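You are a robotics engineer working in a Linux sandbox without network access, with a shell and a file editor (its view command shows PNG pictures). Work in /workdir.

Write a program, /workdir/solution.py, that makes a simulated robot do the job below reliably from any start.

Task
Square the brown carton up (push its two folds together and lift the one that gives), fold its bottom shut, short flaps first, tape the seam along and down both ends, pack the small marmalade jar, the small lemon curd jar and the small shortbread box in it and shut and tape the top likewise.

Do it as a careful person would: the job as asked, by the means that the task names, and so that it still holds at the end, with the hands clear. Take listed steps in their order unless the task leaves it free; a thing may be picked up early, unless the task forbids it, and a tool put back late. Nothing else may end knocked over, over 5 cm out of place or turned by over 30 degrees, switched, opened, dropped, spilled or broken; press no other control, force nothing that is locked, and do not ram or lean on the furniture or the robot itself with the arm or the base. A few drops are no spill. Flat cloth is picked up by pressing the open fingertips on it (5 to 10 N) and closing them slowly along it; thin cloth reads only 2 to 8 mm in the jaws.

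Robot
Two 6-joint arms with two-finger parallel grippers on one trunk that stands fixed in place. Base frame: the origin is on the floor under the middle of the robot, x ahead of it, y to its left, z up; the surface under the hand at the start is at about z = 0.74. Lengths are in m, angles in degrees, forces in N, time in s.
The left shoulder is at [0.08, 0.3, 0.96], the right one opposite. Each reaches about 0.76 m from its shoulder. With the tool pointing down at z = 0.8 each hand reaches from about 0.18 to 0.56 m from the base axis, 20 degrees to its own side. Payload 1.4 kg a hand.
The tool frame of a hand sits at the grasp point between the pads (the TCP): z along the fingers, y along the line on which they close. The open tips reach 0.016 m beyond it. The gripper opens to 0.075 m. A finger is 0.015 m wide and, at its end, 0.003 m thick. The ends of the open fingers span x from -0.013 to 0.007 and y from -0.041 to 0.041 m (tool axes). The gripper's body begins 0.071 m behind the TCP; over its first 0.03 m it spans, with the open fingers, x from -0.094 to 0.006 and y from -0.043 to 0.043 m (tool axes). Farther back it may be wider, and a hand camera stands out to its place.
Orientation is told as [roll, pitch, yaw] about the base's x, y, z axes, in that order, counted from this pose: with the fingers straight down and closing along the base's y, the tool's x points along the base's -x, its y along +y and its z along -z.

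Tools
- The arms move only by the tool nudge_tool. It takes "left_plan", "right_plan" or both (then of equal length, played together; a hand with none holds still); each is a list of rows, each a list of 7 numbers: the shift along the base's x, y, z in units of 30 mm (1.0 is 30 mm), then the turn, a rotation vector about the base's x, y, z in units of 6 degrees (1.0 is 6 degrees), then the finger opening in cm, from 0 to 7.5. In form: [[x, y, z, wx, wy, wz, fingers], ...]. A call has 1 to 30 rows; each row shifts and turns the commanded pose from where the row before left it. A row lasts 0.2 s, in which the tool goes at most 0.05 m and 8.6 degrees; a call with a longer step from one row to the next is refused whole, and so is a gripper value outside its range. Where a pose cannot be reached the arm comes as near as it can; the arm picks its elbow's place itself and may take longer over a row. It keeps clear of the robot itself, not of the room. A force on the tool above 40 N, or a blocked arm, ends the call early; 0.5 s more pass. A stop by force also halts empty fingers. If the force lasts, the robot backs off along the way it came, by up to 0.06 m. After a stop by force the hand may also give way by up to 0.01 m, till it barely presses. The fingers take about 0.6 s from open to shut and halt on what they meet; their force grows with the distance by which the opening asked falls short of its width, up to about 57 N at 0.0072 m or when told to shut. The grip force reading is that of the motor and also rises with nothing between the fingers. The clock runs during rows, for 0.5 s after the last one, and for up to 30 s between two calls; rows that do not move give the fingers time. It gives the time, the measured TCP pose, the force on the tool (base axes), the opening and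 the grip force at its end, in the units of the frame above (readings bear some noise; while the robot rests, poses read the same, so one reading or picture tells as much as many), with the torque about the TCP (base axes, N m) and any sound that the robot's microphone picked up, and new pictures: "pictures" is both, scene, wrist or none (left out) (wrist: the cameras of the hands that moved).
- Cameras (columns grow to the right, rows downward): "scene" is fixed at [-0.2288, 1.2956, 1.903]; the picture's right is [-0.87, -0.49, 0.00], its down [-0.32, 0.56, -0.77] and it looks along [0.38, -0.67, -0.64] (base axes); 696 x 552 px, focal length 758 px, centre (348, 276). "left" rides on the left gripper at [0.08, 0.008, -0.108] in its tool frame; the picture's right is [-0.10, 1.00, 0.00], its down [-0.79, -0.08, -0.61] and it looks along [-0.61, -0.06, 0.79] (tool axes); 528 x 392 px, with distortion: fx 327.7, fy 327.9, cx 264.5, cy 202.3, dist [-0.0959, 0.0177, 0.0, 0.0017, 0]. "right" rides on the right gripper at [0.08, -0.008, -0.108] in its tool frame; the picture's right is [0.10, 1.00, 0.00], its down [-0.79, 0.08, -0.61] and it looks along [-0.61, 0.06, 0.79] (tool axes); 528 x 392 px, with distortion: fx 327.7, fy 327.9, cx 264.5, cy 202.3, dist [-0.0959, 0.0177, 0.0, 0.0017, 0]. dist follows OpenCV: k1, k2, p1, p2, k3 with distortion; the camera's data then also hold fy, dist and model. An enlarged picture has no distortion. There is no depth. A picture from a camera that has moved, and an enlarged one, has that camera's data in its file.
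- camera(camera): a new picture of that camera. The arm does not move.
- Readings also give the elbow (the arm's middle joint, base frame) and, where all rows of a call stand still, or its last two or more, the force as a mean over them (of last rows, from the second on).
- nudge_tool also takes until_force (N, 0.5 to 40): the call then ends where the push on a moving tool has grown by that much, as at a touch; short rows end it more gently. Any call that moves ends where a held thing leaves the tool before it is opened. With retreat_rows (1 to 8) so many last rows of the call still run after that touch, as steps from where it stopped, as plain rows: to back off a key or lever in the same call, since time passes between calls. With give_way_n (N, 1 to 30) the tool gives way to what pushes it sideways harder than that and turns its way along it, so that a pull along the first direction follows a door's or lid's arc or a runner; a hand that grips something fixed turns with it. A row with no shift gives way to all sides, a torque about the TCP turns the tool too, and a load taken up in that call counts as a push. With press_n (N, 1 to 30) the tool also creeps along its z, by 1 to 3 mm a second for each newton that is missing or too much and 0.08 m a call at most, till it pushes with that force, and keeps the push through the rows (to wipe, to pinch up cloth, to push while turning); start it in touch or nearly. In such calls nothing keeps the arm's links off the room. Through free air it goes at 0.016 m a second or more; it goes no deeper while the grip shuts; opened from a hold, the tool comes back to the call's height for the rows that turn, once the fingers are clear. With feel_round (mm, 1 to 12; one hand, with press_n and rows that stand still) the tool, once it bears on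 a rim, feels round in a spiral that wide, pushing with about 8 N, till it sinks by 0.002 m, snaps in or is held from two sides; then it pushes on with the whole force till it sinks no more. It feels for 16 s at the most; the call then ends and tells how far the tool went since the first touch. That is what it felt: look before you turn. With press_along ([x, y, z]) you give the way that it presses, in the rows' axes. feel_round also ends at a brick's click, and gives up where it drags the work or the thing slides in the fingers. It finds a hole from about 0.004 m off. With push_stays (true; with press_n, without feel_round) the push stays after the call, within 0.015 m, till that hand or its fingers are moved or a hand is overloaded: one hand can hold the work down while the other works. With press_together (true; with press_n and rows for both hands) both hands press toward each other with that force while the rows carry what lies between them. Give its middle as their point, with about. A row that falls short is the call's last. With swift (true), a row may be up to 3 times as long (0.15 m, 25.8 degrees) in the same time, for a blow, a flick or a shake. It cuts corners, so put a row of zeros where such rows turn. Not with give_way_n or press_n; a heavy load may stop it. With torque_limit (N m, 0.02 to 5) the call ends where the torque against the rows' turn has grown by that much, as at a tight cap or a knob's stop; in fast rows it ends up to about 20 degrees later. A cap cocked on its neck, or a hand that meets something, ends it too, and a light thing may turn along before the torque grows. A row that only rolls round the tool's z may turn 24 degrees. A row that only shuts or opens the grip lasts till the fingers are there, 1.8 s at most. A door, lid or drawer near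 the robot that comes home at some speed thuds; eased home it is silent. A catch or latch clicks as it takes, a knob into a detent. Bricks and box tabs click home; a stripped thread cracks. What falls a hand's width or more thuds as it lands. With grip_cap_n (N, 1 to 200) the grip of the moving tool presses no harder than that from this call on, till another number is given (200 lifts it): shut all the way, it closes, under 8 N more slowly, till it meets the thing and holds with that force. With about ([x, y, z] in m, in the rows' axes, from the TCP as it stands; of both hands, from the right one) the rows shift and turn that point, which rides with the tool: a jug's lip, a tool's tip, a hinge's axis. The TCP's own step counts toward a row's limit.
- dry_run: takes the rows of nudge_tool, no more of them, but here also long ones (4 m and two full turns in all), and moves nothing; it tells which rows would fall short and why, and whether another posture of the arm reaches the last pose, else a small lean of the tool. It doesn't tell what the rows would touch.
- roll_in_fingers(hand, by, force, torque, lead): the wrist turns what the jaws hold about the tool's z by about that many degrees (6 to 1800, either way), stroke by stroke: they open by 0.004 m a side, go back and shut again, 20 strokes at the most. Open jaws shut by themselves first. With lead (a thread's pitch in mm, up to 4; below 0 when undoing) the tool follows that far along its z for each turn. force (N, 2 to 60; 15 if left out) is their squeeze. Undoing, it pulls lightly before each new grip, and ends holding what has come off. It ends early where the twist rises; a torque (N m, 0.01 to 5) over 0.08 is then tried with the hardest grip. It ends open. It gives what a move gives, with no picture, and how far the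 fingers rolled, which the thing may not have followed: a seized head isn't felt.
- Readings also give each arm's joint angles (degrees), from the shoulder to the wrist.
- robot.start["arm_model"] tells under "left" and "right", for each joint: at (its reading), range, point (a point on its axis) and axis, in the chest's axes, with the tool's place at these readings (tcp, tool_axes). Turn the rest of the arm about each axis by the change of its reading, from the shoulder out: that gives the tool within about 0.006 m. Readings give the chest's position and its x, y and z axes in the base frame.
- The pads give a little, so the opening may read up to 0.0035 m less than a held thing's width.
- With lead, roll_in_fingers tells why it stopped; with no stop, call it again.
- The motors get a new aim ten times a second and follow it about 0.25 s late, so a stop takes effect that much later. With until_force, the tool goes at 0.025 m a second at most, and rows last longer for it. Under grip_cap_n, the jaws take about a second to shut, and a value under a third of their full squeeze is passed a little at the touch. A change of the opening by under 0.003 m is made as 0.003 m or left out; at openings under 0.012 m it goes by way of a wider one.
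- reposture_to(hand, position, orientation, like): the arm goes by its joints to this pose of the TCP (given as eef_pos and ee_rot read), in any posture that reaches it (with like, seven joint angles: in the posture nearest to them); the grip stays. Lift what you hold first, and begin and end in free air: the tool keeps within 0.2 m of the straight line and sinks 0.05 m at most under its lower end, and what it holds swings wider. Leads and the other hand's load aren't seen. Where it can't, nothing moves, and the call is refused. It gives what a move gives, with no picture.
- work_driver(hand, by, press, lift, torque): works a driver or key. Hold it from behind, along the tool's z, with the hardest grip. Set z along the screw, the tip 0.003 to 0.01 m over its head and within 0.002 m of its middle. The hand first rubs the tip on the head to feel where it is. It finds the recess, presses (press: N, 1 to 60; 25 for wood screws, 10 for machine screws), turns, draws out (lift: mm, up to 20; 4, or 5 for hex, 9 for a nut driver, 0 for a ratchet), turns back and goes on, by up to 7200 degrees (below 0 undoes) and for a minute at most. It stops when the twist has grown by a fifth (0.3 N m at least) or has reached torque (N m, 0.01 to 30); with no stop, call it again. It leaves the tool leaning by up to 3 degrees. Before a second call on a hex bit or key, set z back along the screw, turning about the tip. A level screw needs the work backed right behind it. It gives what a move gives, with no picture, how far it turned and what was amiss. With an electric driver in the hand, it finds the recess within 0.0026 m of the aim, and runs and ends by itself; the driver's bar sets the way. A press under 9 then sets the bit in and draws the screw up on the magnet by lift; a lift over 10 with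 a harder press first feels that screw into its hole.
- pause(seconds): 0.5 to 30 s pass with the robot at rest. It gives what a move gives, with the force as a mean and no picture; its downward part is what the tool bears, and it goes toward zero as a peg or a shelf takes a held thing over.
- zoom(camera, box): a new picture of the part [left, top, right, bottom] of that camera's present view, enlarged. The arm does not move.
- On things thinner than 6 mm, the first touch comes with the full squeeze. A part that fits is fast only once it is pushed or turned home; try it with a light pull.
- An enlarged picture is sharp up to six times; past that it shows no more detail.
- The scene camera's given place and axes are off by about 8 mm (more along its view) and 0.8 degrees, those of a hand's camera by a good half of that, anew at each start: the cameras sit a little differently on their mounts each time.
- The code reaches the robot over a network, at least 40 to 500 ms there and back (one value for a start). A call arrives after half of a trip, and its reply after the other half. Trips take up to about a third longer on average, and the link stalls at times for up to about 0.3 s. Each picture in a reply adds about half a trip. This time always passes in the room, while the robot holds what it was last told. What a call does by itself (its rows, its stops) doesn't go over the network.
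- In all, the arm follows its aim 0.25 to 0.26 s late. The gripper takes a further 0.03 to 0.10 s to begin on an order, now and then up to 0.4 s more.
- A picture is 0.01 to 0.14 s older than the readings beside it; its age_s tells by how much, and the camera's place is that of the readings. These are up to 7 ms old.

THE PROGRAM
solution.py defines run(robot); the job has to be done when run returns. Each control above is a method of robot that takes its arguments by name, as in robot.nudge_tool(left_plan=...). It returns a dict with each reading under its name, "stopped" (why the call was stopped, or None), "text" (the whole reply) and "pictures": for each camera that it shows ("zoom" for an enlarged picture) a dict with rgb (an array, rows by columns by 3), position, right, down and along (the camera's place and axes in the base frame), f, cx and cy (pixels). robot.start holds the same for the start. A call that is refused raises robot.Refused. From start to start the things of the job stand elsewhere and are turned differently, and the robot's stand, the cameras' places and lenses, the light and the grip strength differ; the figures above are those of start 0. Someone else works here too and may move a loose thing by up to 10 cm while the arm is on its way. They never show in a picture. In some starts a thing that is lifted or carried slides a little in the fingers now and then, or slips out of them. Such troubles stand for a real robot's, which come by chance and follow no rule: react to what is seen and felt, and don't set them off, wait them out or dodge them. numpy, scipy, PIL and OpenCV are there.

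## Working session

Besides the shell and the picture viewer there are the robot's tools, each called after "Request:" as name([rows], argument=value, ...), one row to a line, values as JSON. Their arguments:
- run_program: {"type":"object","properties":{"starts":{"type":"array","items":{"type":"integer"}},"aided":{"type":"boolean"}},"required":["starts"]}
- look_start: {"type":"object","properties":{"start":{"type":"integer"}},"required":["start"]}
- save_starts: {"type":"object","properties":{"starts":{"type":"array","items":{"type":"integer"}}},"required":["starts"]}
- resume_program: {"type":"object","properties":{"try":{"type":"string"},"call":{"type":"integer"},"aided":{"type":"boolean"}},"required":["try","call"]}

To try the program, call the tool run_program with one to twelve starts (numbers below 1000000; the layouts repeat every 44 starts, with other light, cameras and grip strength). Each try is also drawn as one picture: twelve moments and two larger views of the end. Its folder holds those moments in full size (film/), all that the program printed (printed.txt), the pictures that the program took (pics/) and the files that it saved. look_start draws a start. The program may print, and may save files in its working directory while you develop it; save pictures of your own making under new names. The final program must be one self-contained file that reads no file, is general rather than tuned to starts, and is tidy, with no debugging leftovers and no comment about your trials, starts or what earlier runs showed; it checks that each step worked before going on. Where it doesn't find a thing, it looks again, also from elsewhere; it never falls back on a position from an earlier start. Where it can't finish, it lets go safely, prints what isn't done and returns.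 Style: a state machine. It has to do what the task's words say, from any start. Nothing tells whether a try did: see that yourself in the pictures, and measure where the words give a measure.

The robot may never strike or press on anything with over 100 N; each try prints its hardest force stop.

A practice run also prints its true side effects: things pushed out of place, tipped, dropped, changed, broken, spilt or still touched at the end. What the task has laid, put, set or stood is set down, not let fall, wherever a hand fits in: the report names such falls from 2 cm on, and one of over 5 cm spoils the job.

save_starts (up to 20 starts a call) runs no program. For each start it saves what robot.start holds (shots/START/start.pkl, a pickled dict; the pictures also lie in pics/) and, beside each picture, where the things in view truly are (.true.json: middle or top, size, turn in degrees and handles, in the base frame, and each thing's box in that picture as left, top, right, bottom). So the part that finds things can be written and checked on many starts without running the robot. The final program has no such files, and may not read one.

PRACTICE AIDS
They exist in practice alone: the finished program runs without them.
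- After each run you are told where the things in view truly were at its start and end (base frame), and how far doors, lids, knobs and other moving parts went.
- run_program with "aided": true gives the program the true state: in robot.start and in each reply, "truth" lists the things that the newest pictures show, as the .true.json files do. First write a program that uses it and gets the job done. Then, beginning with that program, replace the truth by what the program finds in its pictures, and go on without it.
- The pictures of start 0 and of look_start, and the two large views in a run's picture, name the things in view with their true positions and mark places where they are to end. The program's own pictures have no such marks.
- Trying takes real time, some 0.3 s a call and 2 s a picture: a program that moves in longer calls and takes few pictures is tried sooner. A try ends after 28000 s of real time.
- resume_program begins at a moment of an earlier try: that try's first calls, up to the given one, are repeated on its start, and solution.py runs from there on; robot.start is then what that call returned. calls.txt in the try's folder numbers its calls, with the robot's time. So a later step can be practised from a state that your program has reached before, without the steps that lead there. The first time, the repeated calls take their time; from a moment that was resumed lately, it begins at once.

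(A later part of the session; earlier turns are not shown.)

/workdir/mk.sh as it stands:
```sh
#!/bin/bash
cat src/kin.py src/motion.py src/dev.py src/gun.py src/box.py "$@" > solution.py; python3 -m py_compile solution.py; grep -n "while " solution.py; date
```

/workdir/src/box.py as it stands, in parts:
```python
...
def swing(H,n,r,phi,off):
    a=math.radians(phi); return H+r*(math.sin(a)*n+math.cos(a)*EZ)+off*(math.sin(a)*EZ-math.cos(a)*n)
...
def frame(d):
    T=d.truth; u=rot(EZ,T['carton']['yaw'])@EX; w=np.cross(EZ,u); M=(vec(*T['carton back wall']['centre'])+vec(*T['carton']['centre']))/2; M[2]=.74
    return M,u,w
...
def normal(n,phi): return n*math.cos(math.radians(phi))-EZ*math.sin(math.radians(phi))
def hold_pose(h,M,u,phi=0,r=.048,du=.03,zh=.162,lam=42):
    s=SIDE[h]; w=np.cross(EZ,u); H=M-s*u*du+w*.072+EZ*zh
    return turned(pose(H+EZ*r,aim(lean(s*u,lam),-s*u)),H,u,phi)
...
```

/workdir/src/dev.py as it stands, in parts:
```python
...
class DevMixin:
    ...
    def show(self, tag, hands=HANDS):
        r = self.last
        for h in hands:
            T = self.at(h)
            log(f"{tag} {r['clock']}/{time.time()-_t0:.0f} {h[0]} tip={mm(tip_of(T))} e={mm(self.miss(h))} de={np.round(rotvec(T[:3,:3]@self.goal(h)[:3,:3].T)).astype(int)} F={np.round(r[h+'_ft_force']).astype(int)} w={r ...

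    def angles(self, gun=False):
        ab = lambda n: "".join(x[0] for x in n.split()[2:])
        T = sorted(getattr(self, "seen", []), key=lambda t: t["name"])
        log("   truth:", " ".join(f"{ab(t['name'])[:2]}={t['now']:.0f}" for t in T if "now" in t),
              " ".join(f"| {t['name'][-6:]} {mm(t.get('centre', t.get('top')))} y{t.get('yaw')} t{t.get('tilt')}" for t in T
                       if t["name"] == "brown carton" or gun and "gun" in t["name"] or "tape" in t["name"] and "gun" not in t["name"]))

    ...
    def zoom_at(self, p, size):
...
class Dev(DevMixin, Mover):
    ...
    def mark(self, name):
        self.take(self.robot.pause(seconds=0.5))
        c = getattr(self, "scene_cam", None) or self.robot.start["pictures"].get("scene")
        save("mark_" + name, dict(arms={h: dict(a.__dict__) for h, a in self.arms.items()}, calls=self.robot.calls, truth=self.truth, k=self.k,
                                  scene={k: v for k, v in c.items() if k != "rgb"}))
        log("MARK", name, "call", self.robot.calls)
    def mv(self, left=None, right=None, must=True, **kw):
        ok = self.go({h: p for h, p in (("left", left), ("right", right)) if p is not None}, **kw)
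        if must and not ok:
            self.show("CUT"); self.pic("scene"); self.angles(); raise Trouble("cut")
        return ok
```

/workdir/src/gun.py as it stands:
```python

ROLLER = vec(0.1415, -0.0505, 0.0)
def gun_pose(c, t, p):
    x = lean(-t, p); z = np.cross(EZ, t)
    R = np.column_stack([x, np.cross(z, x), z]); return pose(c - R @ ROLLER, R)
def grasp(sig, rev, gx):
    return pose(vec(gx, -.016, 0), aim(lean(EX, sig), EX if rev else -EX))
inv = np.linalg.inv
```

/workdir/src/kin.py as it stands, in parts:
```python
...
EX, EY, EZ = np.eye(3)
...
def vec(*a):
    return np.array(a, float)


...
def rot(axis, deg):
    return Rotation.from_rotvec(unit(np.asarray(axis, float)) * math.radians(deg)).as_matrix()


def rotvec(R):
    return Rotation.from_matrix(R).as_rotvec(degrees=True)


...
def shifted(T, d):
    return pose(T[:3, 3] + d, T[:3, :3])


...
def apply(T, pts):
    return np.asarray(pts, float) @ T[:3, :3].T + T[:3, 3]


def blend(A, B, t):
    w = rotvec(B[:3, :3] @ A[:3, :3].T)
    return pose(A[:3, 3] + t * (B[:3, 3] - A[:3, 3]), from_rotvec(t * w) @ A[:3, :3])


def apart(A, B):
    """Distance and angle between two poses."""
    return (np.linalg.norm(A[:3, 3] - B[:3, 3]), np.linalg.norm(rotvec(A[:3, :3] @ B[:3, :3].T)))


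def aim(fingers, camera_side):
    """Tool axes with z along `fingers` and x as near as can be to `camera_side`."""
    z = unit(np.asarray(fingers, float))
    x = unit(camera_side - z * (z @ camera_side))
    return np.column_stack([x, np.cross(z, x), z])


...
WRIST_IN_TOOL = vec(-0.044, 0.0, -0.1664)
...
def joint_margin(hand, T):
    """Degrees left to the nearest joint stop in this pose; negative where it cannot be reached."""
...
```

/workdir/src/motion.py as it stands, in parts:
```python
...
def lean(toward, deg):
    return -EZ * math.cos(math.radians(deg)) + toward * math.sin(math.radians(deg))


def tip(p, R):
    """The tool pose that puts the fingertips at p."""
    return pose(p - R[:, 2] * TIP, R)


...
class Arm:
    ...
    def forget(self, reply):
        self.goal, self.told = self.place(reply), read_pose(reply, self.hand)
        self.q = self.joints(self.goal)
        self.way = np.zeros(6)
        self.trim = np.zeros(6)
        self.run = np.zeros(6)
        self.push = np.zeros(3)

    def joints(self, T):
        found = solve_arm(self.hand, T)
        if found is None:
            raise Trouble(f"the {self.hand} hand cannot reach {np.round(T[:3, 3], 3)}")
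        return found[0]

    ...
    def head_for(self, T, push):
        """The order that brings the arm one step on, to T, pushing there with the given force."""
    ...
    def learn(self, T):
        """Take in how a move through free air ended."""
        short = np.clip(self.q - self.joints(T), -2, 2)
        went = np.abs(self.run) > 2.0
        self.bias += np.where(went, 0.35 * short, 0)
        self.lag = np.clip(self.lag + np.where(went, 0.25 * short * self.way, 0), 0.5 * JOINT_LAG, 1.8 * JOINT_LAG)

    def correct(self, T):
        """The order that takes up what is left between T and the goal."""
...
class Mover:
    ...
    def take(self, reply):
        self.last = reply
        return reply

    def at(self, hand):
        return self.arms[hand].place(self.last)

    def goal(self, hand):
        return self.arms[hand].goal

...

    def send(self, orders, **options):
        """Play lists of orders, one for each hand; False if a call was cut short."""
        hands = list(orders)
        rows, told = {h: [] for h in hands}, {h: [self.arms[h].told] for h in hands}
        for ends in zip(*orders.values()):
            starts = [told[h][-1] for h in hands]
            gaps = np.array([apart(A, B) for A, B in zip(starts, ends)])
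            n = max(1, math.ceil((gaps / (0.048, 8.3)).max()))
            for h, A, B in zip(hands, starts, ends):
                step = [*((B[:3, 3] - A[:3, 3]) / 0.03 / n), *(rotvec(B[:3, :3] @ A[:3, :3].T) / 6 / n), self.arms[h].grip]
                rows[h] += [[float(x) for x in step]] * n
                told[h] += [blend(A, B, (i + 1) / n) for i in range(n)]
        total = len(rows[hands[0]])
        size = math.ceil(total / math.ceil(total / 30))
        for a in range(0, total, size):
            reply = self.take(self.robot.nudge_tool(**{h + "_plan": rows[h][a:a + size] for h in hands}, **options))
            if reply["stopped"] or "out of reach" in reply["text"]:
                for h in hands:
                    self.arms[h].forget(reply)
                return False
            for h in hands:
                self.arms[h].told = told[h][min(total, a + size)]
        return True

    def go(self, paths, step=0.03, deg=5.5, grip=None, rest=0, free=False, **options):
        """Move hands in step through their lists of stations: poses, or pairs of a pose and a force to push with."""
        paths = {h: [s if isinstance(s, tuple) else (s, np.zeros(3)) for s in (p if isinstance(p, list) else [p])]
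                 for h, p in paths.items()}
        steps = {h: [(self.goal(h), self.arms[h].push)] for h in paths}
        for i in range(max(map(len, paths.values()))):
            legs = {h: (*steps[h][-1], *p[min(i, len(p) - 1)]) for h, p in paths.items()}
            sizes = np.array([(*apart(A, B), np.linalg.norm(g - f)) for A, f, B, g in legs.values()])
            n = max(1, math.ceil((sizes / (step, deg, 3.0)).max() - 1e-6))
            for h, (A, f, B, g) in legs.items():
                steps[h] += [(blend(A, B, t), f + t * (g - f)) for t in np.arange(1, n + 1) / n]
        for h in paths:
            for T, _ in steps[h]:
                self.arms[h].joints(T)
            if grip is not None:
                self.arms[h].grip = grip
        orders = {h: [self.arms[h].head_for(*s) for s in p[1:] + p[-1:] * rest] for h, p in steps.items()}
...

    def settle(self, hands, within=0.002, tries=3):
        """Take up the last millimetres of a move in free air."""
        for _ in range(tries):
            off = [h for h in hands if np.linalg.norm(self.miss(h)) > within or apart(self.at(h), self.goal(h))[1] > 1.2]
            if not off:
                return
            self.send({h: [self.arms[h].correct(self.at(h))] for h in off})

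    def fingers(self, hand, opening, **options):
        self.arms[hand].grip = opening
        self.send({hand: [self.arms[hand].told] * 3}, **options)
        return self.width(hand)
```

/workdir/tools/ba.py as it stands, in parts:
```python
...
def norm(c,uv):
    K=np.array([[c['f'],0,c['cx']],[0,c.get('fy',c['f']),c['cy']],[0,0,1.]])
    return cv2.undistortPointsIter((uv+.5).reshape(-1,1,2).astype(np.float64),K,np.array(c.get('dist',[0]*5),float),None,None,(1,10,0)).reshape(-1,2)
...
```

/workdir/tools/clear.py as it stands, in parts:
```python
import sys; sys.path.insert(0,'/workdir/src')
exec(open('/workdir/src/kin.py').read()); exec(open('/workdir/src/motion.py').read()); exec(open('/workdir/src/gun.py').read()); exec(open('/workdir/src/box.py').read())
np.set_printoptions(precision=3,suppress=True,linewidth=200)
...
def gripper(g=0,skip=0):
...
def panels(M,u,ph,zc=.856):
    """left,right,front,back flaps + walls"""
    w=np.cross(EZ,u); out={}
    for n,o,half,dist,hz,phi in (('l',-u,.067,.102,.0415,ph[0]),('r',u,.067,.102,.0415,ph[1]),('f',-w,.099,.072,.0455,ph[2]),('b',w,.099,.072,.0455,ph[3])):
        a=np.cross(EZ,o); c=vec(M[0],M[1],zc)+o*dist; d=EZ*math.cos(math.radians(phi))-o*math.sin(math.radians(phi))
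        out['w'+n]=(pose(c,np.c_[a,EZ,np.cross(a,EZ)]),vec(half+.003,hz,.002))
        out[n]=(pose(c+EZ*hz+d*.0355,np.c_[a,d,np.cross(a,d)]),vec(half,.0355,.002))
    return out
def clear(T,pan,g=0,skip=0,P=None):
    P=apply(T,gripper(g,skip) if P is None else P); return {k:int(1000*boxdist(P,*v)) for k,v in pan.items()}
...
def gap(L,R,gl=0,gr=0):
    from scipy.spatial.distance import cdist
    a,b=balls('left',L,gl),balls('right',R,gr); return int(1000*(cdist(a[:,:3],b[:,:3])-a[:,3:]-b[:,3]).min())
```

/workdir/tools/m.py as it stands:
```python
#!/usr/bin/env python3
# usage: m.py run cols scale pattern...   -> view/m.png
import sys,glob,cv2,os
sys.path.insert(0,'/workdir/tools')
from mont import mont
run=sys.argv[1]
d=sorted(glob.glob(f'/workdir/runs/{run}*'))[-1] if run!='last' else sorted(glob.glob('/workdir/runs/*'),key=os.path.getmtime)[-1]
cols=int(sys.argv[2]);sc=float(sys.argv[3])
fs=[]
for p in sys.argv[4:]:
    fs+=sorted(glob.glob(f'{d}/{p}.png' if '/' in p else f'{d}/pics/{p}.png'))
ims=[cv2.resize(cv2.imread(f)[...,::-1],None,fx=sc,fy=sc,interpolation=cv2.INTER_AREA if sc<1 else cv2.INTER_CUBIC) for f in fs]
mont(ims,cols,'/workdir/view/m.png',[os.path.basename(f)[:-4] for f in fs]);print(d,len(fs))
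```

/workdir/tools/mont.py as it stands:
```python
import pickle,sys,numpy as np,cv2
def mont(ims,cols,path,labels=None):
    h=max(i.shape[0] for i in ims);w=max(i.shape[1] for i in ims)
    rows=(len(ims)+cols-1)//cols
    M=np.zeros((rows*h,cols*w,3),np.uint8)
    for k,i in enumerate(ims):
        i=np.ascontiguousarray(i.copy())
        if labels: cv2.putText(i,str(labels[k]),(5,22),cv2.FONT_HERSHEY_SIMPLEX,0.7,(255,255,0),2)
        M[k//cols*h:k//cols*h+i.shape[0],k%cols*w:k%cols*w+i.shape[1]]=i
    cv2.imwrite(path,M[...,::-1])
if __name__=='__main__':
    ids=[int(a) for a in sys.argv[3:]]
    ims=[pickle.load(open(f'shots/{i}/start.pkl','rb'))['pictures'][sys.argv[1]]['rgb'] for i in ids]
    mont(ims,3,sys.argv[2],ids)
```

Request:
resume_program(try="032_start17", call=67, aided=true)

```text
start 17: the program ran to its end; ended at 127 s after 21 calls; force stops 0; side effects: gr carton back bottom is still touched; gr carton front bottom is still touched; picture: runs/035_start17/film.png
truly, at the start (base frame, m): brown carton middle [0.421, 0.073, 0.742], turned -95.0 degrees; small marmalade jar middle [0.397, 0.376, 0.771], turned 36.0 degrees; brown carton inside top [0.382, 0.076, 0.813], turned -95.0 degrees; small lemon curd jar middle [0.524, 0.442, 0.771], turned 104.0 degrees; small shortbread box middle [0.574, -0.13, 0.76], turned 68.0 degrees; brown carton back bottom flap middle [0.329, -0.06, 0.751], turned to 0.0 degrees (shut 90.0, open 0.0); brown carton left bottom flap middle [0.346, 0.109, 0.748], turned to 0.0 degrees (shut 90.0, open 0.0); brown carton back wall middle [0.41, -0.067, 0.751], turned to 178.0 degrees (shut 90.0, open 0.0); brown carton front bottom flap middle [0.34, 0.079, 0.742], turned to 0.0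 degrees (shut 90.0, open 0.0); brown carton left wall middle [0.424, 0.103, 0.748], turned to 2.0 degrees (shut 90.0, open 0.0); brown carton back top flap middle [0.491, -0.073, 0.751], turned to 0.0 degrees (shut 90.0, open 0.0); brown carton left top flap middle [0.501, 0.097, 0.748], turned to 0.0 degrees (shut 90.0, open 0.0); brown carton front top flap middle [0.502, 0.066, 0.742], turned to 0.0 degrees (shut 90.0, open 0.0); red tape gun middle [0.532, -0.289, 0.769], turned 3.0 degrees
truly, at the end (base frame, m): brown carton middle [0.333, -0.073, 0.857], turned -68.0 degrees; small marmalade jar middle [0.397, 0.376, 0.771], turned 36.0 degrees; brown carton inside top [0.4, -0.046, 0.896], turned -68.0 degrees; small lemon curd jar middle [0.524, 0.442, 0.771], turned 104.0 degrees; small shortbread box middle [0.574, -0.13, 0.76], turned 68.0 degrees; brown carton back bottom flap middle [0.465, -0.021, 0.937], turned to 4.3 degrees (shut 90.0, open 0.0); brown carton front bottom flap middle [0.338, -0.072, 0.938], turned to 7.4 degrees (shut 90.0, open 0.0); brown carton left bottom flap middle [0.374, 0.017, 0.911], turned to 69.7 degrees (shut 90.0, open 0.0); brown carton right bottom flap middle [0.426, -0.11, 0.91], turned to 70.9 degrees (shut 90.0, open 0.0); brown carton back wall middle [0.467, -0.02, 0.856], turned to 90.4 degrees (shut 90.0, open 0.0); brown carton left wall middle [0.362, 0.048, 0.857], turned to 89.6 degrees (shut 90.0, open 0.0); brown carton right wall middle [0.438, -0.141, 0.857], turned to 89.6 degrees (shut 90.0, open 0.0); brown carton front top flap middle [0.333, -0.073, 0.776], turned to 0.9 degrees (shut 90.0, open 0.0); brown carton back top flap middle [0.462, -0.022, 0.775], turned to 6.7 degrees (shut 90.0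, open 0.0); brown carton left top flap middle [0.361, 0.048, 0.78], turned to 0.0 degrees (shut 90.0, open 0.0); red tape gun middle [0.532, -0.289, 0.769], turned 3.0 degrees
truly, parts that move: brown carton back bottom flap turns from 90 (shut) to 0 (open) degrees: 0 at the start, -2.2 to 4.3 on the way, 4.3 at the end; brown carton left bottom flap turns from 90 (shut) to 0 (open) degrees: 0 at the start, 0 to 131.5 on the way, 69.7 at the end; brown carton back wall turns from 90 (shut) to 0 (open) degrees: 178 at the start, 90.4 to 178 on the way, 90.4 at the end; brown carton front bottom flap turns from 90 (shut) to 0 (open) degrees: 0 at the start, -1.5 to 7.4 on the way, 7.4 at the end; brown carton left wall turns from 90 (shut) to 0 (open) degrees: 2 at the start, 2 to 89.6 on the way, 89.6 at the end; brown carton back top flap turns from 90 (shut) to 0 (open) degrees: 0 at the start, 0 to 6.7 on the way, 6.7 at the end; brown carton left top flap turns from 90 (shut) to 0 (open) degrees: 0 at the start, 0 to 0 on the way, 0 at the end; brown carton front top flap turns from 90 (shut) to 0 (open) degrees: 0 at the start, 0 to 1.2 on the way, 0.9 at the end
```

```bash
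cd /workdir && ./L | cut -c1-220; tools/m.py last 4 0.5 '*zoom*' '*left*'
```

```text
L145 93.6/17 l tip=[379  19 861] e=[-4  9 -4] de=[2 1 0] F=[-5  4  2] w=0.0
L145 93.6/17 r tip=[447 -41 941] e=[2 3 6] de=[2 0 0] F=[-5 -1  9] w=2.4
   truth: bb=1 bt=4 bw=94 fb=-2 ft=1 lb=132 lt=0 lw=86 rb=-0 rt=-0 rw=86 | carton [303 -67 856] y-71.0 t90
free 104.2/38 l tip=[376  81 984] e=[-1 -2  5] de=[ 0 -1 -1] F=[ 5 -4  3] w=0.0
free 104.2/38 r tip=[ 471 -170  976] e=[ 1  0 -4] de=[0 0 1] F=[-7 -4 -5] w=60.5
   truth: bb=-2 bt=2 bw=93 fb=-2 lb=71 lt=0 lw=87 rb=-0 rt=-0 rw=87 | carton [303 -68 856] y-71.0 t90
held 110.1/50 l tip=[432  14 943] e=[ 6 -3  4] de=[-1 -1  1] F=[-8  5  2] w=2.4
held 110.1/50 r tip=[ 470 -170  977] e=[ 1 -1 -4] de=[0 0 0] F=[-5 -4 -4] w=60.5
   truth: bb=2 bt=1 bw=93 fb=-1 ft=1 lb=70 lt=0 lw=87 rb=-0 rt=-0 rw=87 | carton [314 -66 857] y-70.0 t90
R150 119.6/77 l tip=[436  15 943] e=[10 -1  4] de=[ 0 -1  2] F=[-6  4  2] w=2.4
R150 119.6/77 r tip=[434 -92 863] e=[3 0 5] de=[ 1 -1  0] F=[-8 -1  1] w=0.0
   truth: bb=2 bt=4 bw=93 fb=-1 ft=1 lb=69 lt=0 lw=87 rb=136 rt=-0 rw=87 | carton [319 -68 856] y-69.0 t90
front0 123.6/93 l tip=[435  14 943] e=[ 9 -3  4] de=[ 0 -1  2] F=[-6  3  2] w=2.4
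front0 123.6/93 r tip=[ 303 -127  957] e=[1 0 0] de=[0 0 0] F=[ 1 -1  4] w=0.0
   truth: bb=2 bt=2 bw=93 fb=-1 ft=1 lb=69 lt=0 lw=87 rb=84 rt=-0 rw=87 | carton [319 -69 856] y-69.0 t90
MARK shorts call 86
front35 127.1/105 l tip=[444  17 943] e=[18  0  4] de=[ 0 -3  3] F=[-4  4  1] w=2.4
front35 127.1/105 r tip=[ 354 -112  944] e=[-3 -4 -7] de=[-1  1 -1] F=[-9 -6 -1] w=0.0
   truth: bb=4 bt=7 bw=90 fb=7 ft=1 lb=70 lt=0 lw=90 rb=71 rt=-0 rw=90 | carton [333 -73 857] y-68.0 t90
/workdir/runs/035_start17 6
```

View /workdir/view/m.png

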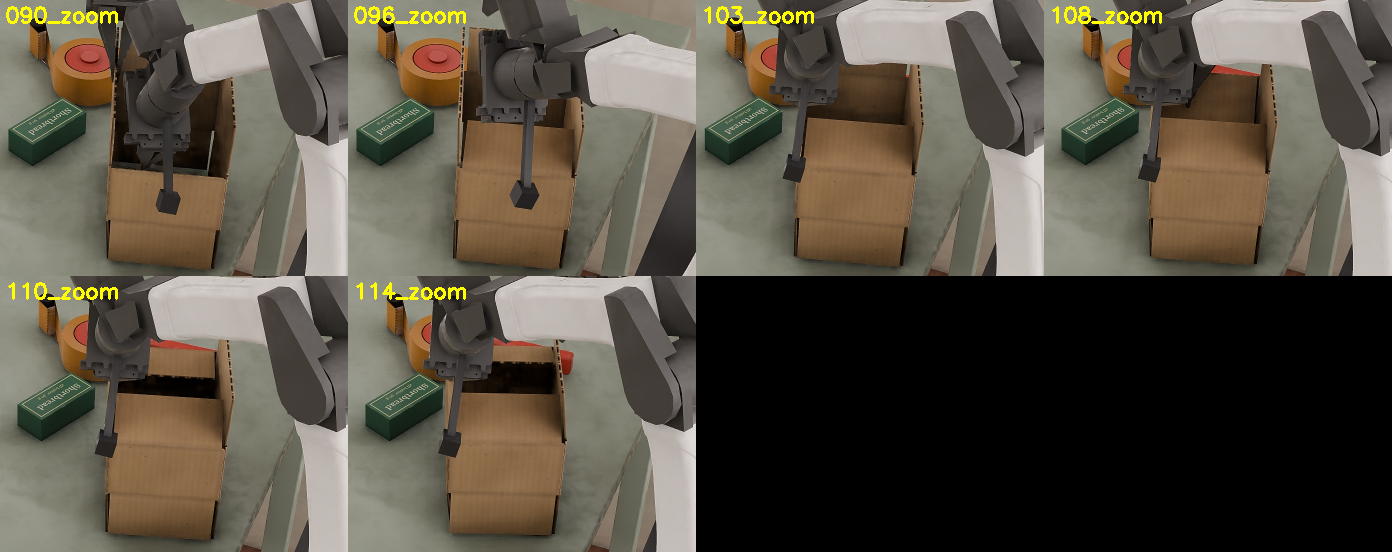

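```bash
cd /workdir
grep -A3 -E "^(105|120|135|back)" runs/020_start17/log.txt | cut -c1-150
```

```text
105 29.6/46 l tip=[461 312 879] e=[ 20   8 -13] de=[ 2 -6  0] F=[-6 -3  1] w=0.0
105 29.6/46 r tip=[418  24 873] e=[1 4 3] de=[ 1 -1  0] F=[-8 -4  7] w=8.2
   truth: bb=0 bt=0 bw=74 fb=0 ft=0 lb=0 lt=0 lw=106 rb=-0 rt=-0 rw=106 | carton [426  87 742] y-95.0 t0
120 31.3/50 l tip=[461 312 879] e=[ 20   8 -14] de=[ 2 -6  0] F=[-6 -3  1] w=0.0
120 31.3/50 r tip=[421  60 858] e=[2 6 2] de=[ 1 -1  0] F=[-8 -5  5] w=8.2
   truth: bb=0 bt=0 bw=58 fb=0 ft=0 lb=0 lt=0 lw=122 rb=-0 rt=-0 rw=122 | carton [426  87 742] y-95.0 t0
135 33.0/53 l tip=[461 312 879] e=[ 20   8 -14] de=[ 2 -6  0] F=[-6 -4  0] w=0.0
135 33.0/53 r tip=[423  82 839] e=[2 0 5] de=[1 0 0] F=[-12  -9   9] w=8.2
   truth: bb=0 bt=0 bw=45 fb=0 ft=0 lb=0 lt=0 lw=135 rb=-0 rt=-0 rw=135 | carton [427  84 742] y-95.0 t0
back 37.4/61 l tip=[461 312 879] e=[ 20   8 -14] de=[ 2 -6  0] F=[-6 -3  0] w=0.0
back 37.4/61 r tip=[411 -39 917] e=[ 0  2 -5] de=[0 0 0] F=[ 0  2 -4] w=8.2
   truth: bb=0 bt=0 bw=99 fb=0 ft=0 lb=0 lt=0 lw=81 rb=-0 rt=-0 rw=81 | carton [425  71 742] y-95.0 t0
   truth: bb=0 bt=0 bw=99 fb=0 lb=0 lt=0 lw=81 rb=-0 rt=-0 rw=81 | carton [425  71 742] y-95.0 t0
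MARK tube call 29
```

```bash
cd /workdir && cat >> src/box.py <<'E'
def deep_pose(M,u,up=0,ins=.04,lam=60,zh=.162,deep=.007):
    w=np.cross(EZ,u); return tip(M-u*(.102-ins)-w*.072+EZ*(zh-deep+up),aim(lean(u,lam),-u))
def finger(p,R,side,g):
    """tool pose with one fingertip (side=+1: the +y one) at p"""
    return tip(p-R[:,1]*side*(g/2+.0015),R)
def y_pose(M,u,phi,out=0,ins=.045,lam=50,r=.045,zh=.162,rho=None,g=.075):
    w=np.cross(EZ,u); o=swing(M+u*(.102-ins)+w*.072+EZ*zh,-w,r,phi,.0035+out)
    if rho is None: rho=math.degrees(math.asin((o[2]-M[2]-zh+.006)/(g+.003)))
    R=rot(u,rho)@aim(lean(-u,lam),u); return finger(o,R,np.sign(R[:,1]@w),g)
def arc_pose(M,u,phi,out=0,ins=.05,lam=45,r=.048,zh=.162,g=.055,rho=0):
    w=np.cross(EZ,u); o=swing(M-u*(.102-ins)-w*.072+EZ*zh,w,r,phi,.0035+out)
    R=rot(u,rho)@aim(lean(u,lam),-u); return finger(o,R,-np.sign(R[:,1]@w),g)
E
cat > /tmp/t.py <<'E'
exec(open('/workdir/tools/clear.py').read())
M=vec(.385,-.045,.74); u=rot(EZ,-70)@EX; w=np.cross(EZ,u)
def palm(T,pan,g):
    G=gripper(g); return clear(T,pan,P=G[G[:,2]<-.059])
for ins,lam in ((.04,60),(.035,65),(.045,65)):
    D=deep_pose(M,u,0,ins,lam); print(ins,lam,round(joint_margin('left',D)),round(joint_margin('left',deep_pose(M,u,.04,ins+-.04,lam))),'palm',palm(D,panels(M,u,(95,90,0,0)),.004),clear(D,panels(M,u,(95,90,0,0)),.004)['wl'],apply(D,vec(.1,0,-.14)),apply(D,WRIST_IN_TOOL))
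D=deep_pose(M,u)
for lam in (50,35):
  for phi in (0,20,45,70,90):
    T=y_pose(M,u,phi,.01*(phi==0),lam=lam); print(lam,phi,round(joint_margin('right',T)),'palm',palm(T,panels(M,u,(95,95,0,phi)),.075),gap(D,T,.004,.075))
  T=y_pose(M,u,90,rho=-6,lam=lam); print(joint_margin('right',T))
  C=tip(M+u*.057+w*.027+EZ*.166,T[:3,:3])
  for phi in (0,30,60,90):
    A=arc_pose(M,u,phi); print('  arc',phi,round(joint_margin('left',A)),palm(A,panels(M,u,(90,90,phi,90)),.055)['f'],gap(A,C,.055,0))
H=hold_pose('left',M,u,du=.055,lam=48)
T=tip(swing(M+u*.102+w*.0+EZ*.158,-u,.055,160,.004),aim(lean(-u,10),u)); print(gap(H,T),joint_margin('right',T),clear(T,panels(M,u,(70,160,0,0)),0,.008))
E
python3 /tmp/t.py
```

```text
0.04 60 29 28 palm {'wl': 40, 'l': 40, 'wr': 215, 'r': 154, 'wf': 39, 'f': 6, 'wb': 104, 'b': 97} 10 [0.233 0.163 0.886] [0.25  0.116 1.024]
0.035 65 23 23 palm {'wl': 42, 'l': 42, 'wr': 226, 'r': 162, 'wf': 41, 'f': 14, 'wb': 105, 'b': 98} 4 [0.232 0.166 0.87 ] [0.244 0.131 1.012]
0.045 65 25 24 palm {'wl': 34, 'l': 34, 'wr': 217, 'r': 153, 'wf': 33, 'f': 5, 'wb': 102, 'b': 97} 8 [0.235 0.157 0.87 ] [0.248 0.122 1.012]
50 0 20 palm {'wl': 177, 'l': 124, 'wr': 31, 'r': 31, 'wf': 63, 'f': 16, 'wb': 70, 'b': 24} 119
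50 20 19 palm {'wl': 178, 'l': 126, 'wr': 32, 'r': 31, 'wf': 45, 'f': 0, 'wb': 86, 'b': 27} 118
50 45 18 palm {'wl': 184, 'l': 134, 'wr': 36, 'r': 35, 'wf': 38, 'f': -1, 'wb': 89, 'b': 28} 117
50 70 18 palm {'wl': 191, 'l': 141, 'wr': 41, 'r': 40, 'wf': 39, 'f': -1, 'wb': 80, 'b': 35} 115
50 90 18 palm {'wl': 194, 'l': 144, 'wr': 44, 'r': 43, 'wf': 42, 'f': 4, 'wb': 66, 'b': 47} 114
9.908939260070426
  arc 0 59 29 89
  arc 30 61 32 83
  arc 60 61 41 79
  arc 90 58 52 77
35 0 28 palm {'wl': 148, 'l': 102, 'wr': 39, 'r': 37, 'wf': 63, 'f': 16, 'wb': 83, 'b': 30} 90
35 20 28 palm {'wl': 149, 'l': 104, 'wr': 40, 'r': 38, 'wf': 45, 'f': 0, 'wb': 99, 'b': 33} 90
35 45 29 palm {'wl': 156, 'l': 114, 'wr': 45, 'r': 43, 'wf': 43, 'f': -1, 'wb': 102, 'b': 35} 88
35 70 29 palm {'wl': 164, 'l': 123, 'wr': 52, 'r': 50, 'wf': 48, 'f': -1, 'wb': 92, 'b': 44} 87
35 90 29 palm {'wl': 167, 'l': 127, 'wr': 56, 'r': 54, 'wf': 52, 'f': 4, 'wb': 77, 'b': 58} 87
12.744817043327771
  arc 0 59 29 64
  arc 30 61 32 59
  arc 60 61 41 52
  arc 90 58 52 47
43 31.256766881228565 {'wl': 100, 'l': 31, 'wr': 4, 'r': -1, 'wf': 32, 'f': 25, 'wb': 32, 'b': 24}
```

```bash
cd /workdir && python3 - <<'E'
s=open('src/box.py').read()
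a=s.index('def y_pose'); b=s.index('def arc_pose')
s=s[:a]+'''def y_open(phi): return float(np.interp(phi,(0,30,75),(.07,.06,.04)))
def y_pose(M,u,phi,out=0,ins=.042,lam=55,r=.042,zh=.162,rho=None,g=None):
    w=np.cross(EZ,u); o=swing(M+u*(.102-ins)+w*.072+EZ*zh,-w,r,phi,.0035+out); g=y_open(phi) if g is None else g
    if rho is None: rho=math.degrees(math.asin((o[2]-M[2]-zh+.006)/(g+.003)))*np.interp(phi,(30,65),(1,0))
    R=rot(u,rho)@aim(lean(-u,lam),u); return finger(o,R,np.sign(R[:,1]@w),g)
'''+s[b:]
open('src/box.py','w').write(s)
E
cat > /tmp/t.py <<'E'
exec(open('/workdir/tools/clear.py').read())
M=vec(.385,-.045,.74); u=rot(EZ,-70)@EX; w=np.cross(EZ,u)
D=deep_pose(M,u)
for lam,ins in ((45,.042),(55,.042),(65,.036)):
  s=f'{lam}'
  for phi in (0,15,30,45,65,90):
    g=y_open(phi); T=y_pose(M,u,phi,.008*(phi==0),lam=lam,ins=ins); c=clear(T,panels(M,u,(95,95,0,phi)),g); s+=f" | {phi} m{joint_margin('right',T):.0f} f{c['f']} wr{c['wr']} wb{c['wb']}"
  print(s,joint_margin('right',y_pose(M,u,90,lam=lam,ins=ins,rho=-8)),joint_margin('right',shifted(y_pose(M,u,0,lam=lam,ins=ins),EZ*.05)))
E
python3 /tmp/t.py
```

```text
45 | 0 m22 f1 wr10 wb37 | 15 m22 f-1 wr8 wb37 | 30 m22 f-1 wr8 wb36 | 45 m22 f9 wr27 wb36 | 65 m14 f35 wr39 wb36 | 90 m18 f33 wr26 wb35 5.267299686704149 22.339290384867596
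55 | 0 m14 f1 wr4 wb36 | 15 m14 f-1 wr2 wb36 | 30 m14 f-1 wr2 wb35 | 45 m13 f9 wr23 wb35 | 65 m10 f36 wr36 wb36 | 90 m14 f33 wr22 wb34 1.9528692901290015 14.104728422567618
65 | 0 m-3 f2 wr-1 wb36 | 15 m-4 f-1 wr-1 wb36 | 30 m-5 f-1 wr-1 wb35 | 45 m-4 f10 wr15 wb34 | 65 m-1 f39 wr30 wb35 | 90 m2 f36 wr14 wb31 -6.509219520619865 -3.5200402433138294
```

```bash
cd /workdir && python3 - <<'E'
s=open('src/motion.py').read()
a=s.index('    def send(self'); b=s.index('    def settle(')
s=s[:a]+'''    def send(self, orders, **options):
        """Play lists of orders (a pose and an opening each), one list for each hand; False if a call was cut short."""
        hands = list(orders)
        rows, told = {h: [] for h in hands}, {h: [self.arms[h].told] for h in hands}
        for ends in zip(*orders.values()):
            starts = [told[h][-1] for h in hands]
            gaps = np.array([apart(A, B) for A, (B, _) in zip(starts, ends)])
            n = max(1, math.ceil((gaps / (0.048, 8.3)).max()))
            for h, A, (B, grip) in zip(hands, starts, ends):
                step = [*((B[:3, 3] - A[:3, 3]) / 0.03 / n), *(rotvec(B[:3, :3] @ A[:3, :3].T) / 6 / n), grip]
                rows[h] += [[float(x) for x in step]] * n
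                told[h] += [blend(A, B, (i + 1) / n) for i in range(n)]
        total = len(rows[hands[0]])
        size = math.ceil(total / math.ceil(total / 30))
        for a in range(0, total, size):
            reply = self.take(self.robot.nudge_tool(**{h + "_plan": rows[h][a:a + size] for h in hands}, **options))
            if reply["stopped"] or "out of reach" in reply["text"]:
                for h in hands:
                    self.arms[h].forget(reply)
                return False
            for h in hands:
                self.arms[h].told = told[h][min(total, a + size)]
        return True

    def go(self, paths, step=0.03, deg=5.5, grip=None, rest=0, free=False, **options):
        """Move hands in step through their lists of stations: a pose, or a pose with a force to push with and an opening."""
        paths = {h: p if isinstance(p, list) else [p] for h, p in paths.items()}
        steps = {h: [(self.goal(h), self.arms[h].push, self.arms[h].grip if grip is None else grip)] for h in paths}
        for i in range(max(map(len, paths.values()))):
            legs = {}
            for h, p in paths.items():
                end = p[min(i, len(p) - 1)]
                end = end if isinstance(end, tuple) else (end,)
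                legs[h] = (*steps[h][-1], *end, *(None, np.zeros(3), steps[h][-1][2])[len(end):])
            sizes = np.array([(*apart(A, B), np.linalg.norm(g - f)) for A, f, _, B, g, _ in legs.values()])
            n = max(1, math.ceil((sizes / (step, deg, 3.0)).max() - 1e-6))
            for h, (A, f, a, B, g, b) in legs.items():
                steps[h] += [(blend(A, B, t), f + t * (g - f), round(a + t * (b - a), 2)) for t in np.arange(1, n + 1) / n]
        for h in paths:
            for T, _, _ in steps[h]:
                self.arms[h].joints(T)
            self.arms[h].grip = steps[h][-1][2]
        orders = {h: [(self.arms[h].head_for(T, f), g) for T, f, g in p[1:] + p[-1:] * rest] for h, p in steps.items()}
        done = self.send(orders, **options)
        if done and free:
            for h in paths:
                self.arms[h].learn(self.at(h))
        return done

'''+s[b:]
s=s.replace("self.send({h: [self.arms[h].correct(self.at(h))] for h in off})","self.send({h: [(self.arms[h].correct(self.at(h)), self.arms[h].grip)] for h in off})").replace("[self.arms[hand].told] * 3","[(self.arms[hand].told, opening)] * 3")
open('src/motion.py','w').write(s)
s=open('src/box.py').read()
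a=s.index('def y_open'); b=s.index('def arc_pose')
s=s[:a]+'''def y_pose(M,u,phi,r,rho,out=0,g=.042,ins=.042,lam=42,zh=.162):
    w=np.cross(EZ,u); o=swing(M+u*(.102-ins)+w*.072+EZ*zh,-w,r,phi,.0035+out)
    R=rot(u,rho)@aim(lean(-u,lam),u); return finger(o,R,np.sign(R[:,1]@w),g)
YS=((15,.012,15),(28,.012,28),(36,.03,24),(48,.04,14),(68,.042,2),(90,.042,0))
'''+s[b:]
open('src/box.py','w').write(s)
E
cat > /tmp/t.py <<'E'
exec(open('/workdir/tools/clear.py').read())
M=vec(.385,-.045,.74); u=rot(EZ,-70)@EX; w=np.cross(EZ,u)
D=deep_pose(M,u); s=''
for st in ((0,.012,15,.026),)+YS:
    T=y_pose(M,u,*st); c=clear(T,panels(M,u,(95,95,0,st[0])),.042); print(st,round(joint_margin('right',T)),c,gap(D,T,.004,.042))
print(joint_margin('right',shifted(y_pose(M,u,0,.012,15,.026),EZ*.07)),joint_margin('right',y_pose(M,u,90,.042,-8)))
E
python3 /tmp/t.py
cat > exp/g3.py <<'E'
def run(robot):
    d=Dev(robot,('035','shorts')); l=['left']; r=['right']; M,u=d.k['M'],d.k['u']; w=np.cross(EZ,u)
    def look(tag): d.show(tag); d.zoom_at(M+EZ*.15,.45); d.angles()
    O=lambda phi,lam,out=0: tip(swing(M+u*.102+EZ*.158,-u,.055,phi,.005+out),aim(lean(-u,lam),u))
    d.mv(right=[shifted(d.goal('right'),EZ*.04),O(50,40,.05),O(90,35),(O(120,25),3*normal(-u,120)),(O(140,15),3*normal(-u,140)),(O(160,8),4*normal(-u,160))],step=.02); look('over')
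    d.mv(right=[O(130,20),O(90,35),O(60,40,.03),shifted(O(40,40,.04),u*.05)])
    G=d.goal('left'); d.mv(left=G,grip=4,rest=2); d.mv(left=[shifted(G,-G[:3,2]*.06+EZ*.01),deep_pose(M,u,.09,-.03)]); look('free'); M,u,w=frame(d)
    d.mv(left=deep_pose(M,u,.045,.035),grip=2.5,free=True); d.settle(l)
    d.mv(left=deep_pose(M,u),step=.012); d.fingers('left',0); look('deep'); M,u,w=frame(d)
    Y=lambda *a,**k: y_pose(M,u,*a,**k); Y0=Y(0,.012,15,.026)
    d.mv(right=[shifted(Y0,EZ*.08+u*.03),shifted(Y0,EZ*.04)],grip=4.2,free=True); d.settle(r)
    d.mv(right=(Y0,-EZ*3),step=.012); look('Y0'); d.k.update(M=M,u=u); d.mark('y0')
    L=d.goal('left')
    d.mv(left=(L,w*2),right=[(Y(*s),-EZ*3-w*2) for s in YS[:2]],step=.008); look('Y28')
    if d.truth['carton back bottom flap']['now']<17: return
    d.mv(left=[(L,w*4),(L,w*4),(L,w*3),(L,w*0)],right=[(Y(*s),6*normal(-w,s[0])) for s in YS[2:]],step=.008); look('Y90')
    d.mv(right=[(Y(90,.042,-6),-EZ*8,4.2),(Y(90,.042,-6,g=.02),-EZ*8,2),(Y(90,.042,-3,g=0),-EZ*9,0)],step=.005); look('shut')
    A=lambda *a,**k: arc_pose(M,u,*a,**k)
    d.mv(left=L,grip=3,rest=2); d.mv(left=[(shifted(L,EZ*.02),0*EZ,4),(A(0,.008),0*EZ,5.5)],step=.015); look('A0')
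    d.mv(left=[(A(a),normal(w,a)*(1+a/18)) for a in (0,15,30,45,60,75,90)],step=.012); look('A90')
    d.mark('shut')
E
./mk.sh exp/g3.py
```

```text
(0, 0.012, 15, 0.026) 24 {'wl': 155, 'l': 87, 'wr': 24, 'r': 1, 'wf': 102, 'f': 82, 'wb': 9, 'b': 4} 121
(15, 0.012, 15) 24 {'wl': 155, 'l': 87, 'wr': 24, 'r': 1, 'wf': 77, 'f': 54, 'wb': 8, 'b': 0} 111
(28, 0.012, 28) 24 {'wl': 155, 'l': 86, 'wr': 14, 'r': -1, 'wf': 60, 'f': 27, 'wb': 7, 'b': 0} 107
(36, 0.03, 24) 24 {'wl': 156, 'l': 88, 'wr': 28, 'r': 8, 'wf': 63, 'f': 29, 'wb': 25, 'b': 0} 104
(48, 0.04, 14) 24 {'wl': 157, 'l': 91, 'wr': 37, 'r': 19, 'wf': 66, 'f': 33, 'wb': 34, 'b': -1} 106
(68, 0.042, 2) 18 {'wl': 157, 'l': 91, 'wr': 37, 'r': 18, 'wf': 58, 'f': 34, 'wb': 37, 'b': -1} 109
(90, 0.042, 0) 19 {'wl': 156, 'l': 88, 'wr': 28, 'r': 4, 'wf': 49, 'f': 31, 'wb': 35, 'b': -1} 107
17.88768093091771 5.952077207612945
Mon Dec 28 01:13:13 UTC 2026
```

Request:
resume_program(try="035_start17", call=86, aided=true)

```text
start 17: the program ran to its end; ended at 154 s after 21 calls; force stops 0; side effects: gr carton right bottom is still touched; gr carton front bottom is still touched; gr carton left bottom is still touched; gr carton back bottom is still touched; picture: runs/036_start17/film.png
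truly, at the start (base frame, m): brown carton middle [0.421, 0.073, 0.742], turned -95.0 degrees; small marmalade jar middle [0.397, 0.376, 0.771], turned 36.0 degrees; brown carton inside top [0.382, 0.076, 0.813], turned -95.0 degrees; small lemon curd jar middle [0.524, 0.442, 0.771], turned 104.0 degrees; small shortbread box middle [0.574, -0.13, 0.76], turned 68.0 degrees; brown carton back bottom flap middle [0.329, -0.06, 0.751], turned to 0.0 degrees (shut 90.0, open 0.0); brown carton left bottom flap middle [0.346, 0.109, 0.748], turned to 0.0 degrees (shut 90.0, open 0.0); brown carton back wall middle [0.41, -0.067, 0.751], turned to 178.0 degrees (shut 90.0, open 0.0); brown carton front bottom flap middle [0.34, 0.079, 0.742], turned to 0.0 degrees (shut 90.0, open 0.0); brown carton left wall middle [0.424, 0.103, 0.748], turned to 2.0 degrees (shut 90.0, open 0.0); brown carton back top flap middle [0.491, -0.073, 0.751], turned to 0.0 degrees (shut 90.0, open 0.0); brown carton left top flap middle [0.501, 0.097, 0.748], turned to 0.0 degrees (shut 90.0, open 0.0); brown carton front top flap middle [0.502, 0.066, 0.742], turned to 0.0 degrees (shut 90.0, open 0.0); red tape gun middle [0.532, -0.289, 0.769], turned 3.0 degrees
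truly, at the end (base frame, m): brown carton middle [0.321, -0.086, 0.856], turned -71.0 degrees; small marmalade jar middle [0.397, 0.376, 0.771], turned 36.0 degrees; brown carton inside top [0.387, -0.063, 0.9], turned -71.0 degrees; small lemon curd jar middle [0.524, 0.442, 0.771], turned 104.0 degrees; small shortbread box middle [0.574, -0.13, 0.76], turned 68.0 degrees; brown carton right bottom flap middle [0.409, -0.127, 0.889], turned to 110.3 degrees (shut 90.0, open 0.0); brown carton front bottom flap middle [0.318, -0.087, 0.937], turned to 1.8 degrees (shut 90.0, open 0.0); brown carton left bottom flap middle [0.364, 0.001, 0.91], turned to 76.8 degrees (shut 90.0, open 0.0); brown carton back bottom flap middle [0.446, -0.041, 0.944], turned to 11.0 degrees (shut 90.0, open 0.0); brown carton right wall middle [0.422, -0.158, 0.86], turned to 90.4 degrees (shut 90.0, open 0.0); brown carton back wall middle [0.456, -0.038, 0.864], turned to 89.6 degrees (shut 90.0, open 0.0); brown carton left wall middle [0.355, 0.034, 0.86], turned to 90.4 degrees (shut 90.0, open 0.0); brown carton right top flap middle [0.426, -0.157, 0.783], turned to -0.0 degrees (shut 90.0, open 0.0); brown carton front top flap middle [0.327, -0.084, 0.775], turned to 2.4 degrees (shut 90.0, open 0.0); brown carton back top flap middle [0.46, -0.037, 0.783], turned to 1.4 degrees (shut 90.0, open 0.0); brown carton left top flap middle [0.359, 0.036, 0.783], turned to 0.0 degrees (shut 90.0, open 0.0)
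truly, parts that move: brown carton back bottom flap turns from 90 (shut) to 0 (open) degrees: 0 at the start, -2.3 to 11.1 on the way, 11 at the end; brown carton left bottom flap turns from 90 (shut) to 0 (open) degrees: 0 at the start, 0 to 131.5 on the way, 76.8 at the end; brown carton back wall turns from 90 (shut) to 0 (open) degrees: 178 at the start, 87.8 to 178 on the way, 89.6 at the end; brown carton front bottom flap turns from 90 (shut) to 0 (open) degrees: 0 at the start, -1.5 to 1.8 on the way, 1.8 at the end; brown carton left wall turns from 90 (shut) to 0 (open) degrees: 2 at the start, 2 to 92.2 on the way, 90.4 at the end; brown carton back top flap turns from 90 (shut) to 0 (open) degrees: 0 at the start, 0 to 3.8 on the way, 1.4 at the end; brown carton left top flap turns from 90 (shut) to 0 (open) degrees: 0 at the start, 0 to 0 on the way, 0 at the end; brown carton front top flap turns from 90 (shut) to 0 (open) degrees: 0 at the start, 0 to 2.4 on the way, 2.4 at the end
```

```bash
cd /workdir && ./L | cut -c1-220; tools/m.py last 4 0.5 '*zoom*' '*left*'
```

```text
over 129.9/135 l tip=[435  13 943] e=[ 9 -3  4] de=[ 0 -1  2] F=[-6  2  2] w=2.4
over 129.9/135 r tip=[ 414 -120  850] e=[ 5 -1  2] de=[ 0 -1  0] F=[0 2 5] w=0.0
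   truth: bb=2 bt=2 bw=88 fb=-1 ft=1 lb=69 lt=0 lw=92 rb=156 rt=-0 rw=92 | carton [323 -81 856] y-69.0 t90
free 136.9/155 l tip=[268  53 991] e=[-2 -1  6] de=[-1 -1 -1] F=[4 0 3] w=39.4
free 136.9/155 r tip=[ 477 -185  966] e=[42  3 -3] de=[  1 -10   0] F=[-10   1  -3] w=0.0
   truth: bb=-2 bt=2 bw=89 fb=-1 lb=69 lt=0 lw=91 rb=82 rt=-0 rw=91 | carton [322 -81 856] y-69.0 t90
deep 143.3/169 l tip=[304 -27 906] e=[ 5 -5 11] de=[-2 -2  0] F=[2 0 6] w=2.4
deep 143.3/169 r tip=[ 477 -185  966] e=[43  3 -3] de=[  0 -10   0] F=[-9  2 -3] w=0.0
   truth: bb=-2 bt=2 bw=90 fb=-1 ft=1 lb=78 lt=0 lw=90 rb=82 rt=-0 rw=90 | carton [329 -81 856] y-69.0 t90
Y0 149.7/195 l tip=[305 -27 906] e=[ 6 -5 11] de=[-2 -2  0] F=[1 0 5] w=2.4
Y0 149.7/195 r tip=[494 -85 896] e=[  1  -2 -12] de=[-1  0  0] F=[0 0 6] w=41.8
   truth: bb=-2 bt=1 bw=90 fb=-2 ft=1 lb=78 lt=0 lw=90 rb=105 rt=-0 rw=90 | carton [330 -80 856] y-69.0 t90
MARK y0 call 105
Y28 153.2/209 l tip=[299 -31 905] e=[ 0 -9 10] de=[-2 -1 -1] F=[-1  1  4] w=2.4
Y28 153.2/209 r tip=[471 -98 905] e=[ 7 -4  2] de=[-1 -1 -1] F=[12  1  2] w=42.2
   truth: bb=11 bt=1 bw=90 fb=2 ft=2 lb=77 lt=0 lw=90 rb=110 rt=-0 rw=90 | carton [321 -86 856] y-71.0 t87
/workdir/runs/036_start17 5
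```

View /workdir/view/m.png

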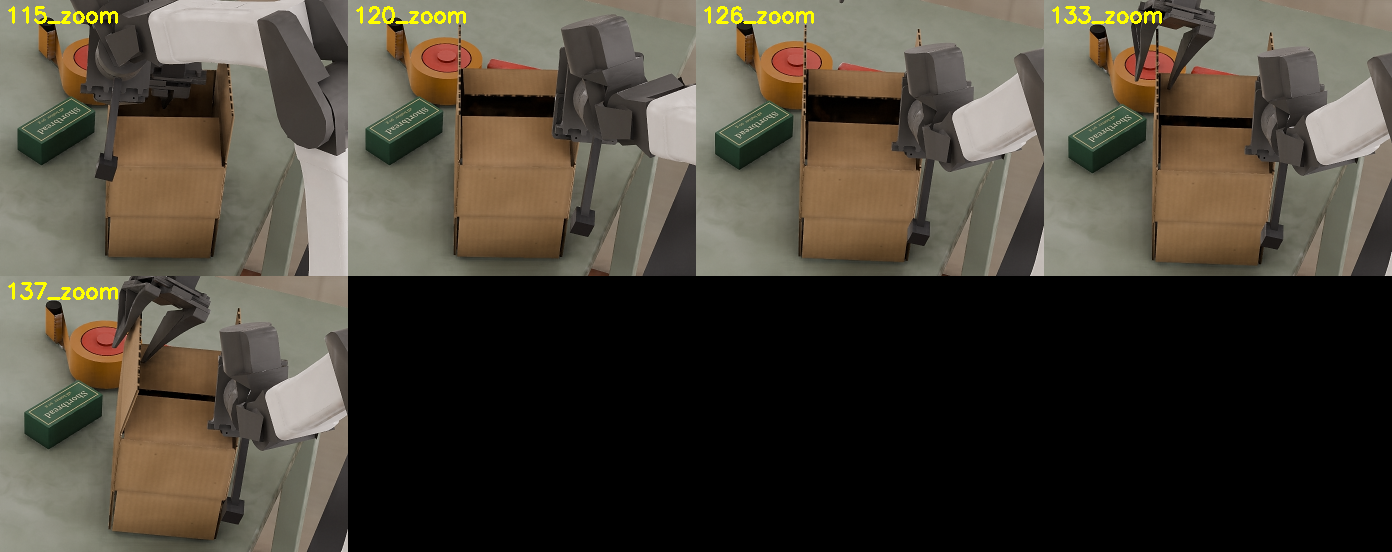

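```bash
cd /workdir
sed -n '/^def gun/,$p' exp/f2.py
```

```text
def gun(robot):
    d=Dev(robot); r=['right']
    g=d.truth['red tape gun']; G0=pose(vec(*g['centre']),rot(EZ,g['yaw']))
    N=grasp(0,0,-.08); V=grasp(15,1,-.045)
    up=lambda T,z=0.08: shifted(T,EZ*z)
    d.mv(right=[up(G0@N,.15),up(G0@N,.05)],grip=6,free=True); d.settle(r); d.mv(right=G0@N,step=0.015); d.settle(r); d.fingers('right',0); d.show('nat',r)
    d.arms['right'].load=3.5; d.arms['right'].load_point=apply(inv(N),vec(.02,0,0))
    d.mv(right=up(G0@N,.07),step=0.015); d.show('lift',r); d.zoom_at(G0[:3,3],.5); d.angles(1); log(d.last['right_wrist_torque'])
    G1=pose(vec(.40,-.36,.769),rot(EZ,-95))
    d.mv(right=[up(G1@N,.07)],deg=6); d.show('turned',r)
    d.mv(right=G1@N,step=0.012); d.arms['right'].load=0; d.mv(right=G1@N); d.fingers('right',6)
    d.mv(right=up(G1@N,.08)); d.zoom_at(G1[:3,3],.5); d.angles(1)
    g=d.truth['red tape gun']; G1=pose(vec(*g['centre']),rot(EZ,g['yaw']))
    T=up(G1@V,.08); M=pose(T[:3,3],DOWN)
    d.mv(right=[M,T,up(G1@V,.05)],deg=8,free=True); d.settle(r); d.pic('right'); d.mv(right=G1@V,step=0.015); d.settle(r); d.fingers('right',0); d.show('rev',r)
    d.arms['right'].load=3.5; d.arms['right'].load_point=apply(inv(V),vec(.02,0,0))
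    d.mv(right=up(G1@V,.12),step=0.015); d.show('lift',r); d.pic('right'); d.zoom_at(G1[:3,3]+EZ*.1,.5); d.angles(1); log(d.last['right_wrist_torque'])
    t=rot(EZ,105)@EX; c=vec(.45,-.12,.765)
    S=gun_pose(c+EZ*0.06,t,35)@V
    A=up(G1@V,.12); A2=pose(vec(.42,-.25,.96),aim(lean(EX,45),-EY))
    d.mv(right=[A2,S]); d.show('ready',r); d.pic('right'); d.zoom_at(c+EZ*.1,.5); d.angles(1); log(d.last['right_wrist_torque'])
    for t in d.seen:
        if 'tape' in t['name']: log(t)
    d.k.update(V=V,G1=G1); d.mark('gun')
```

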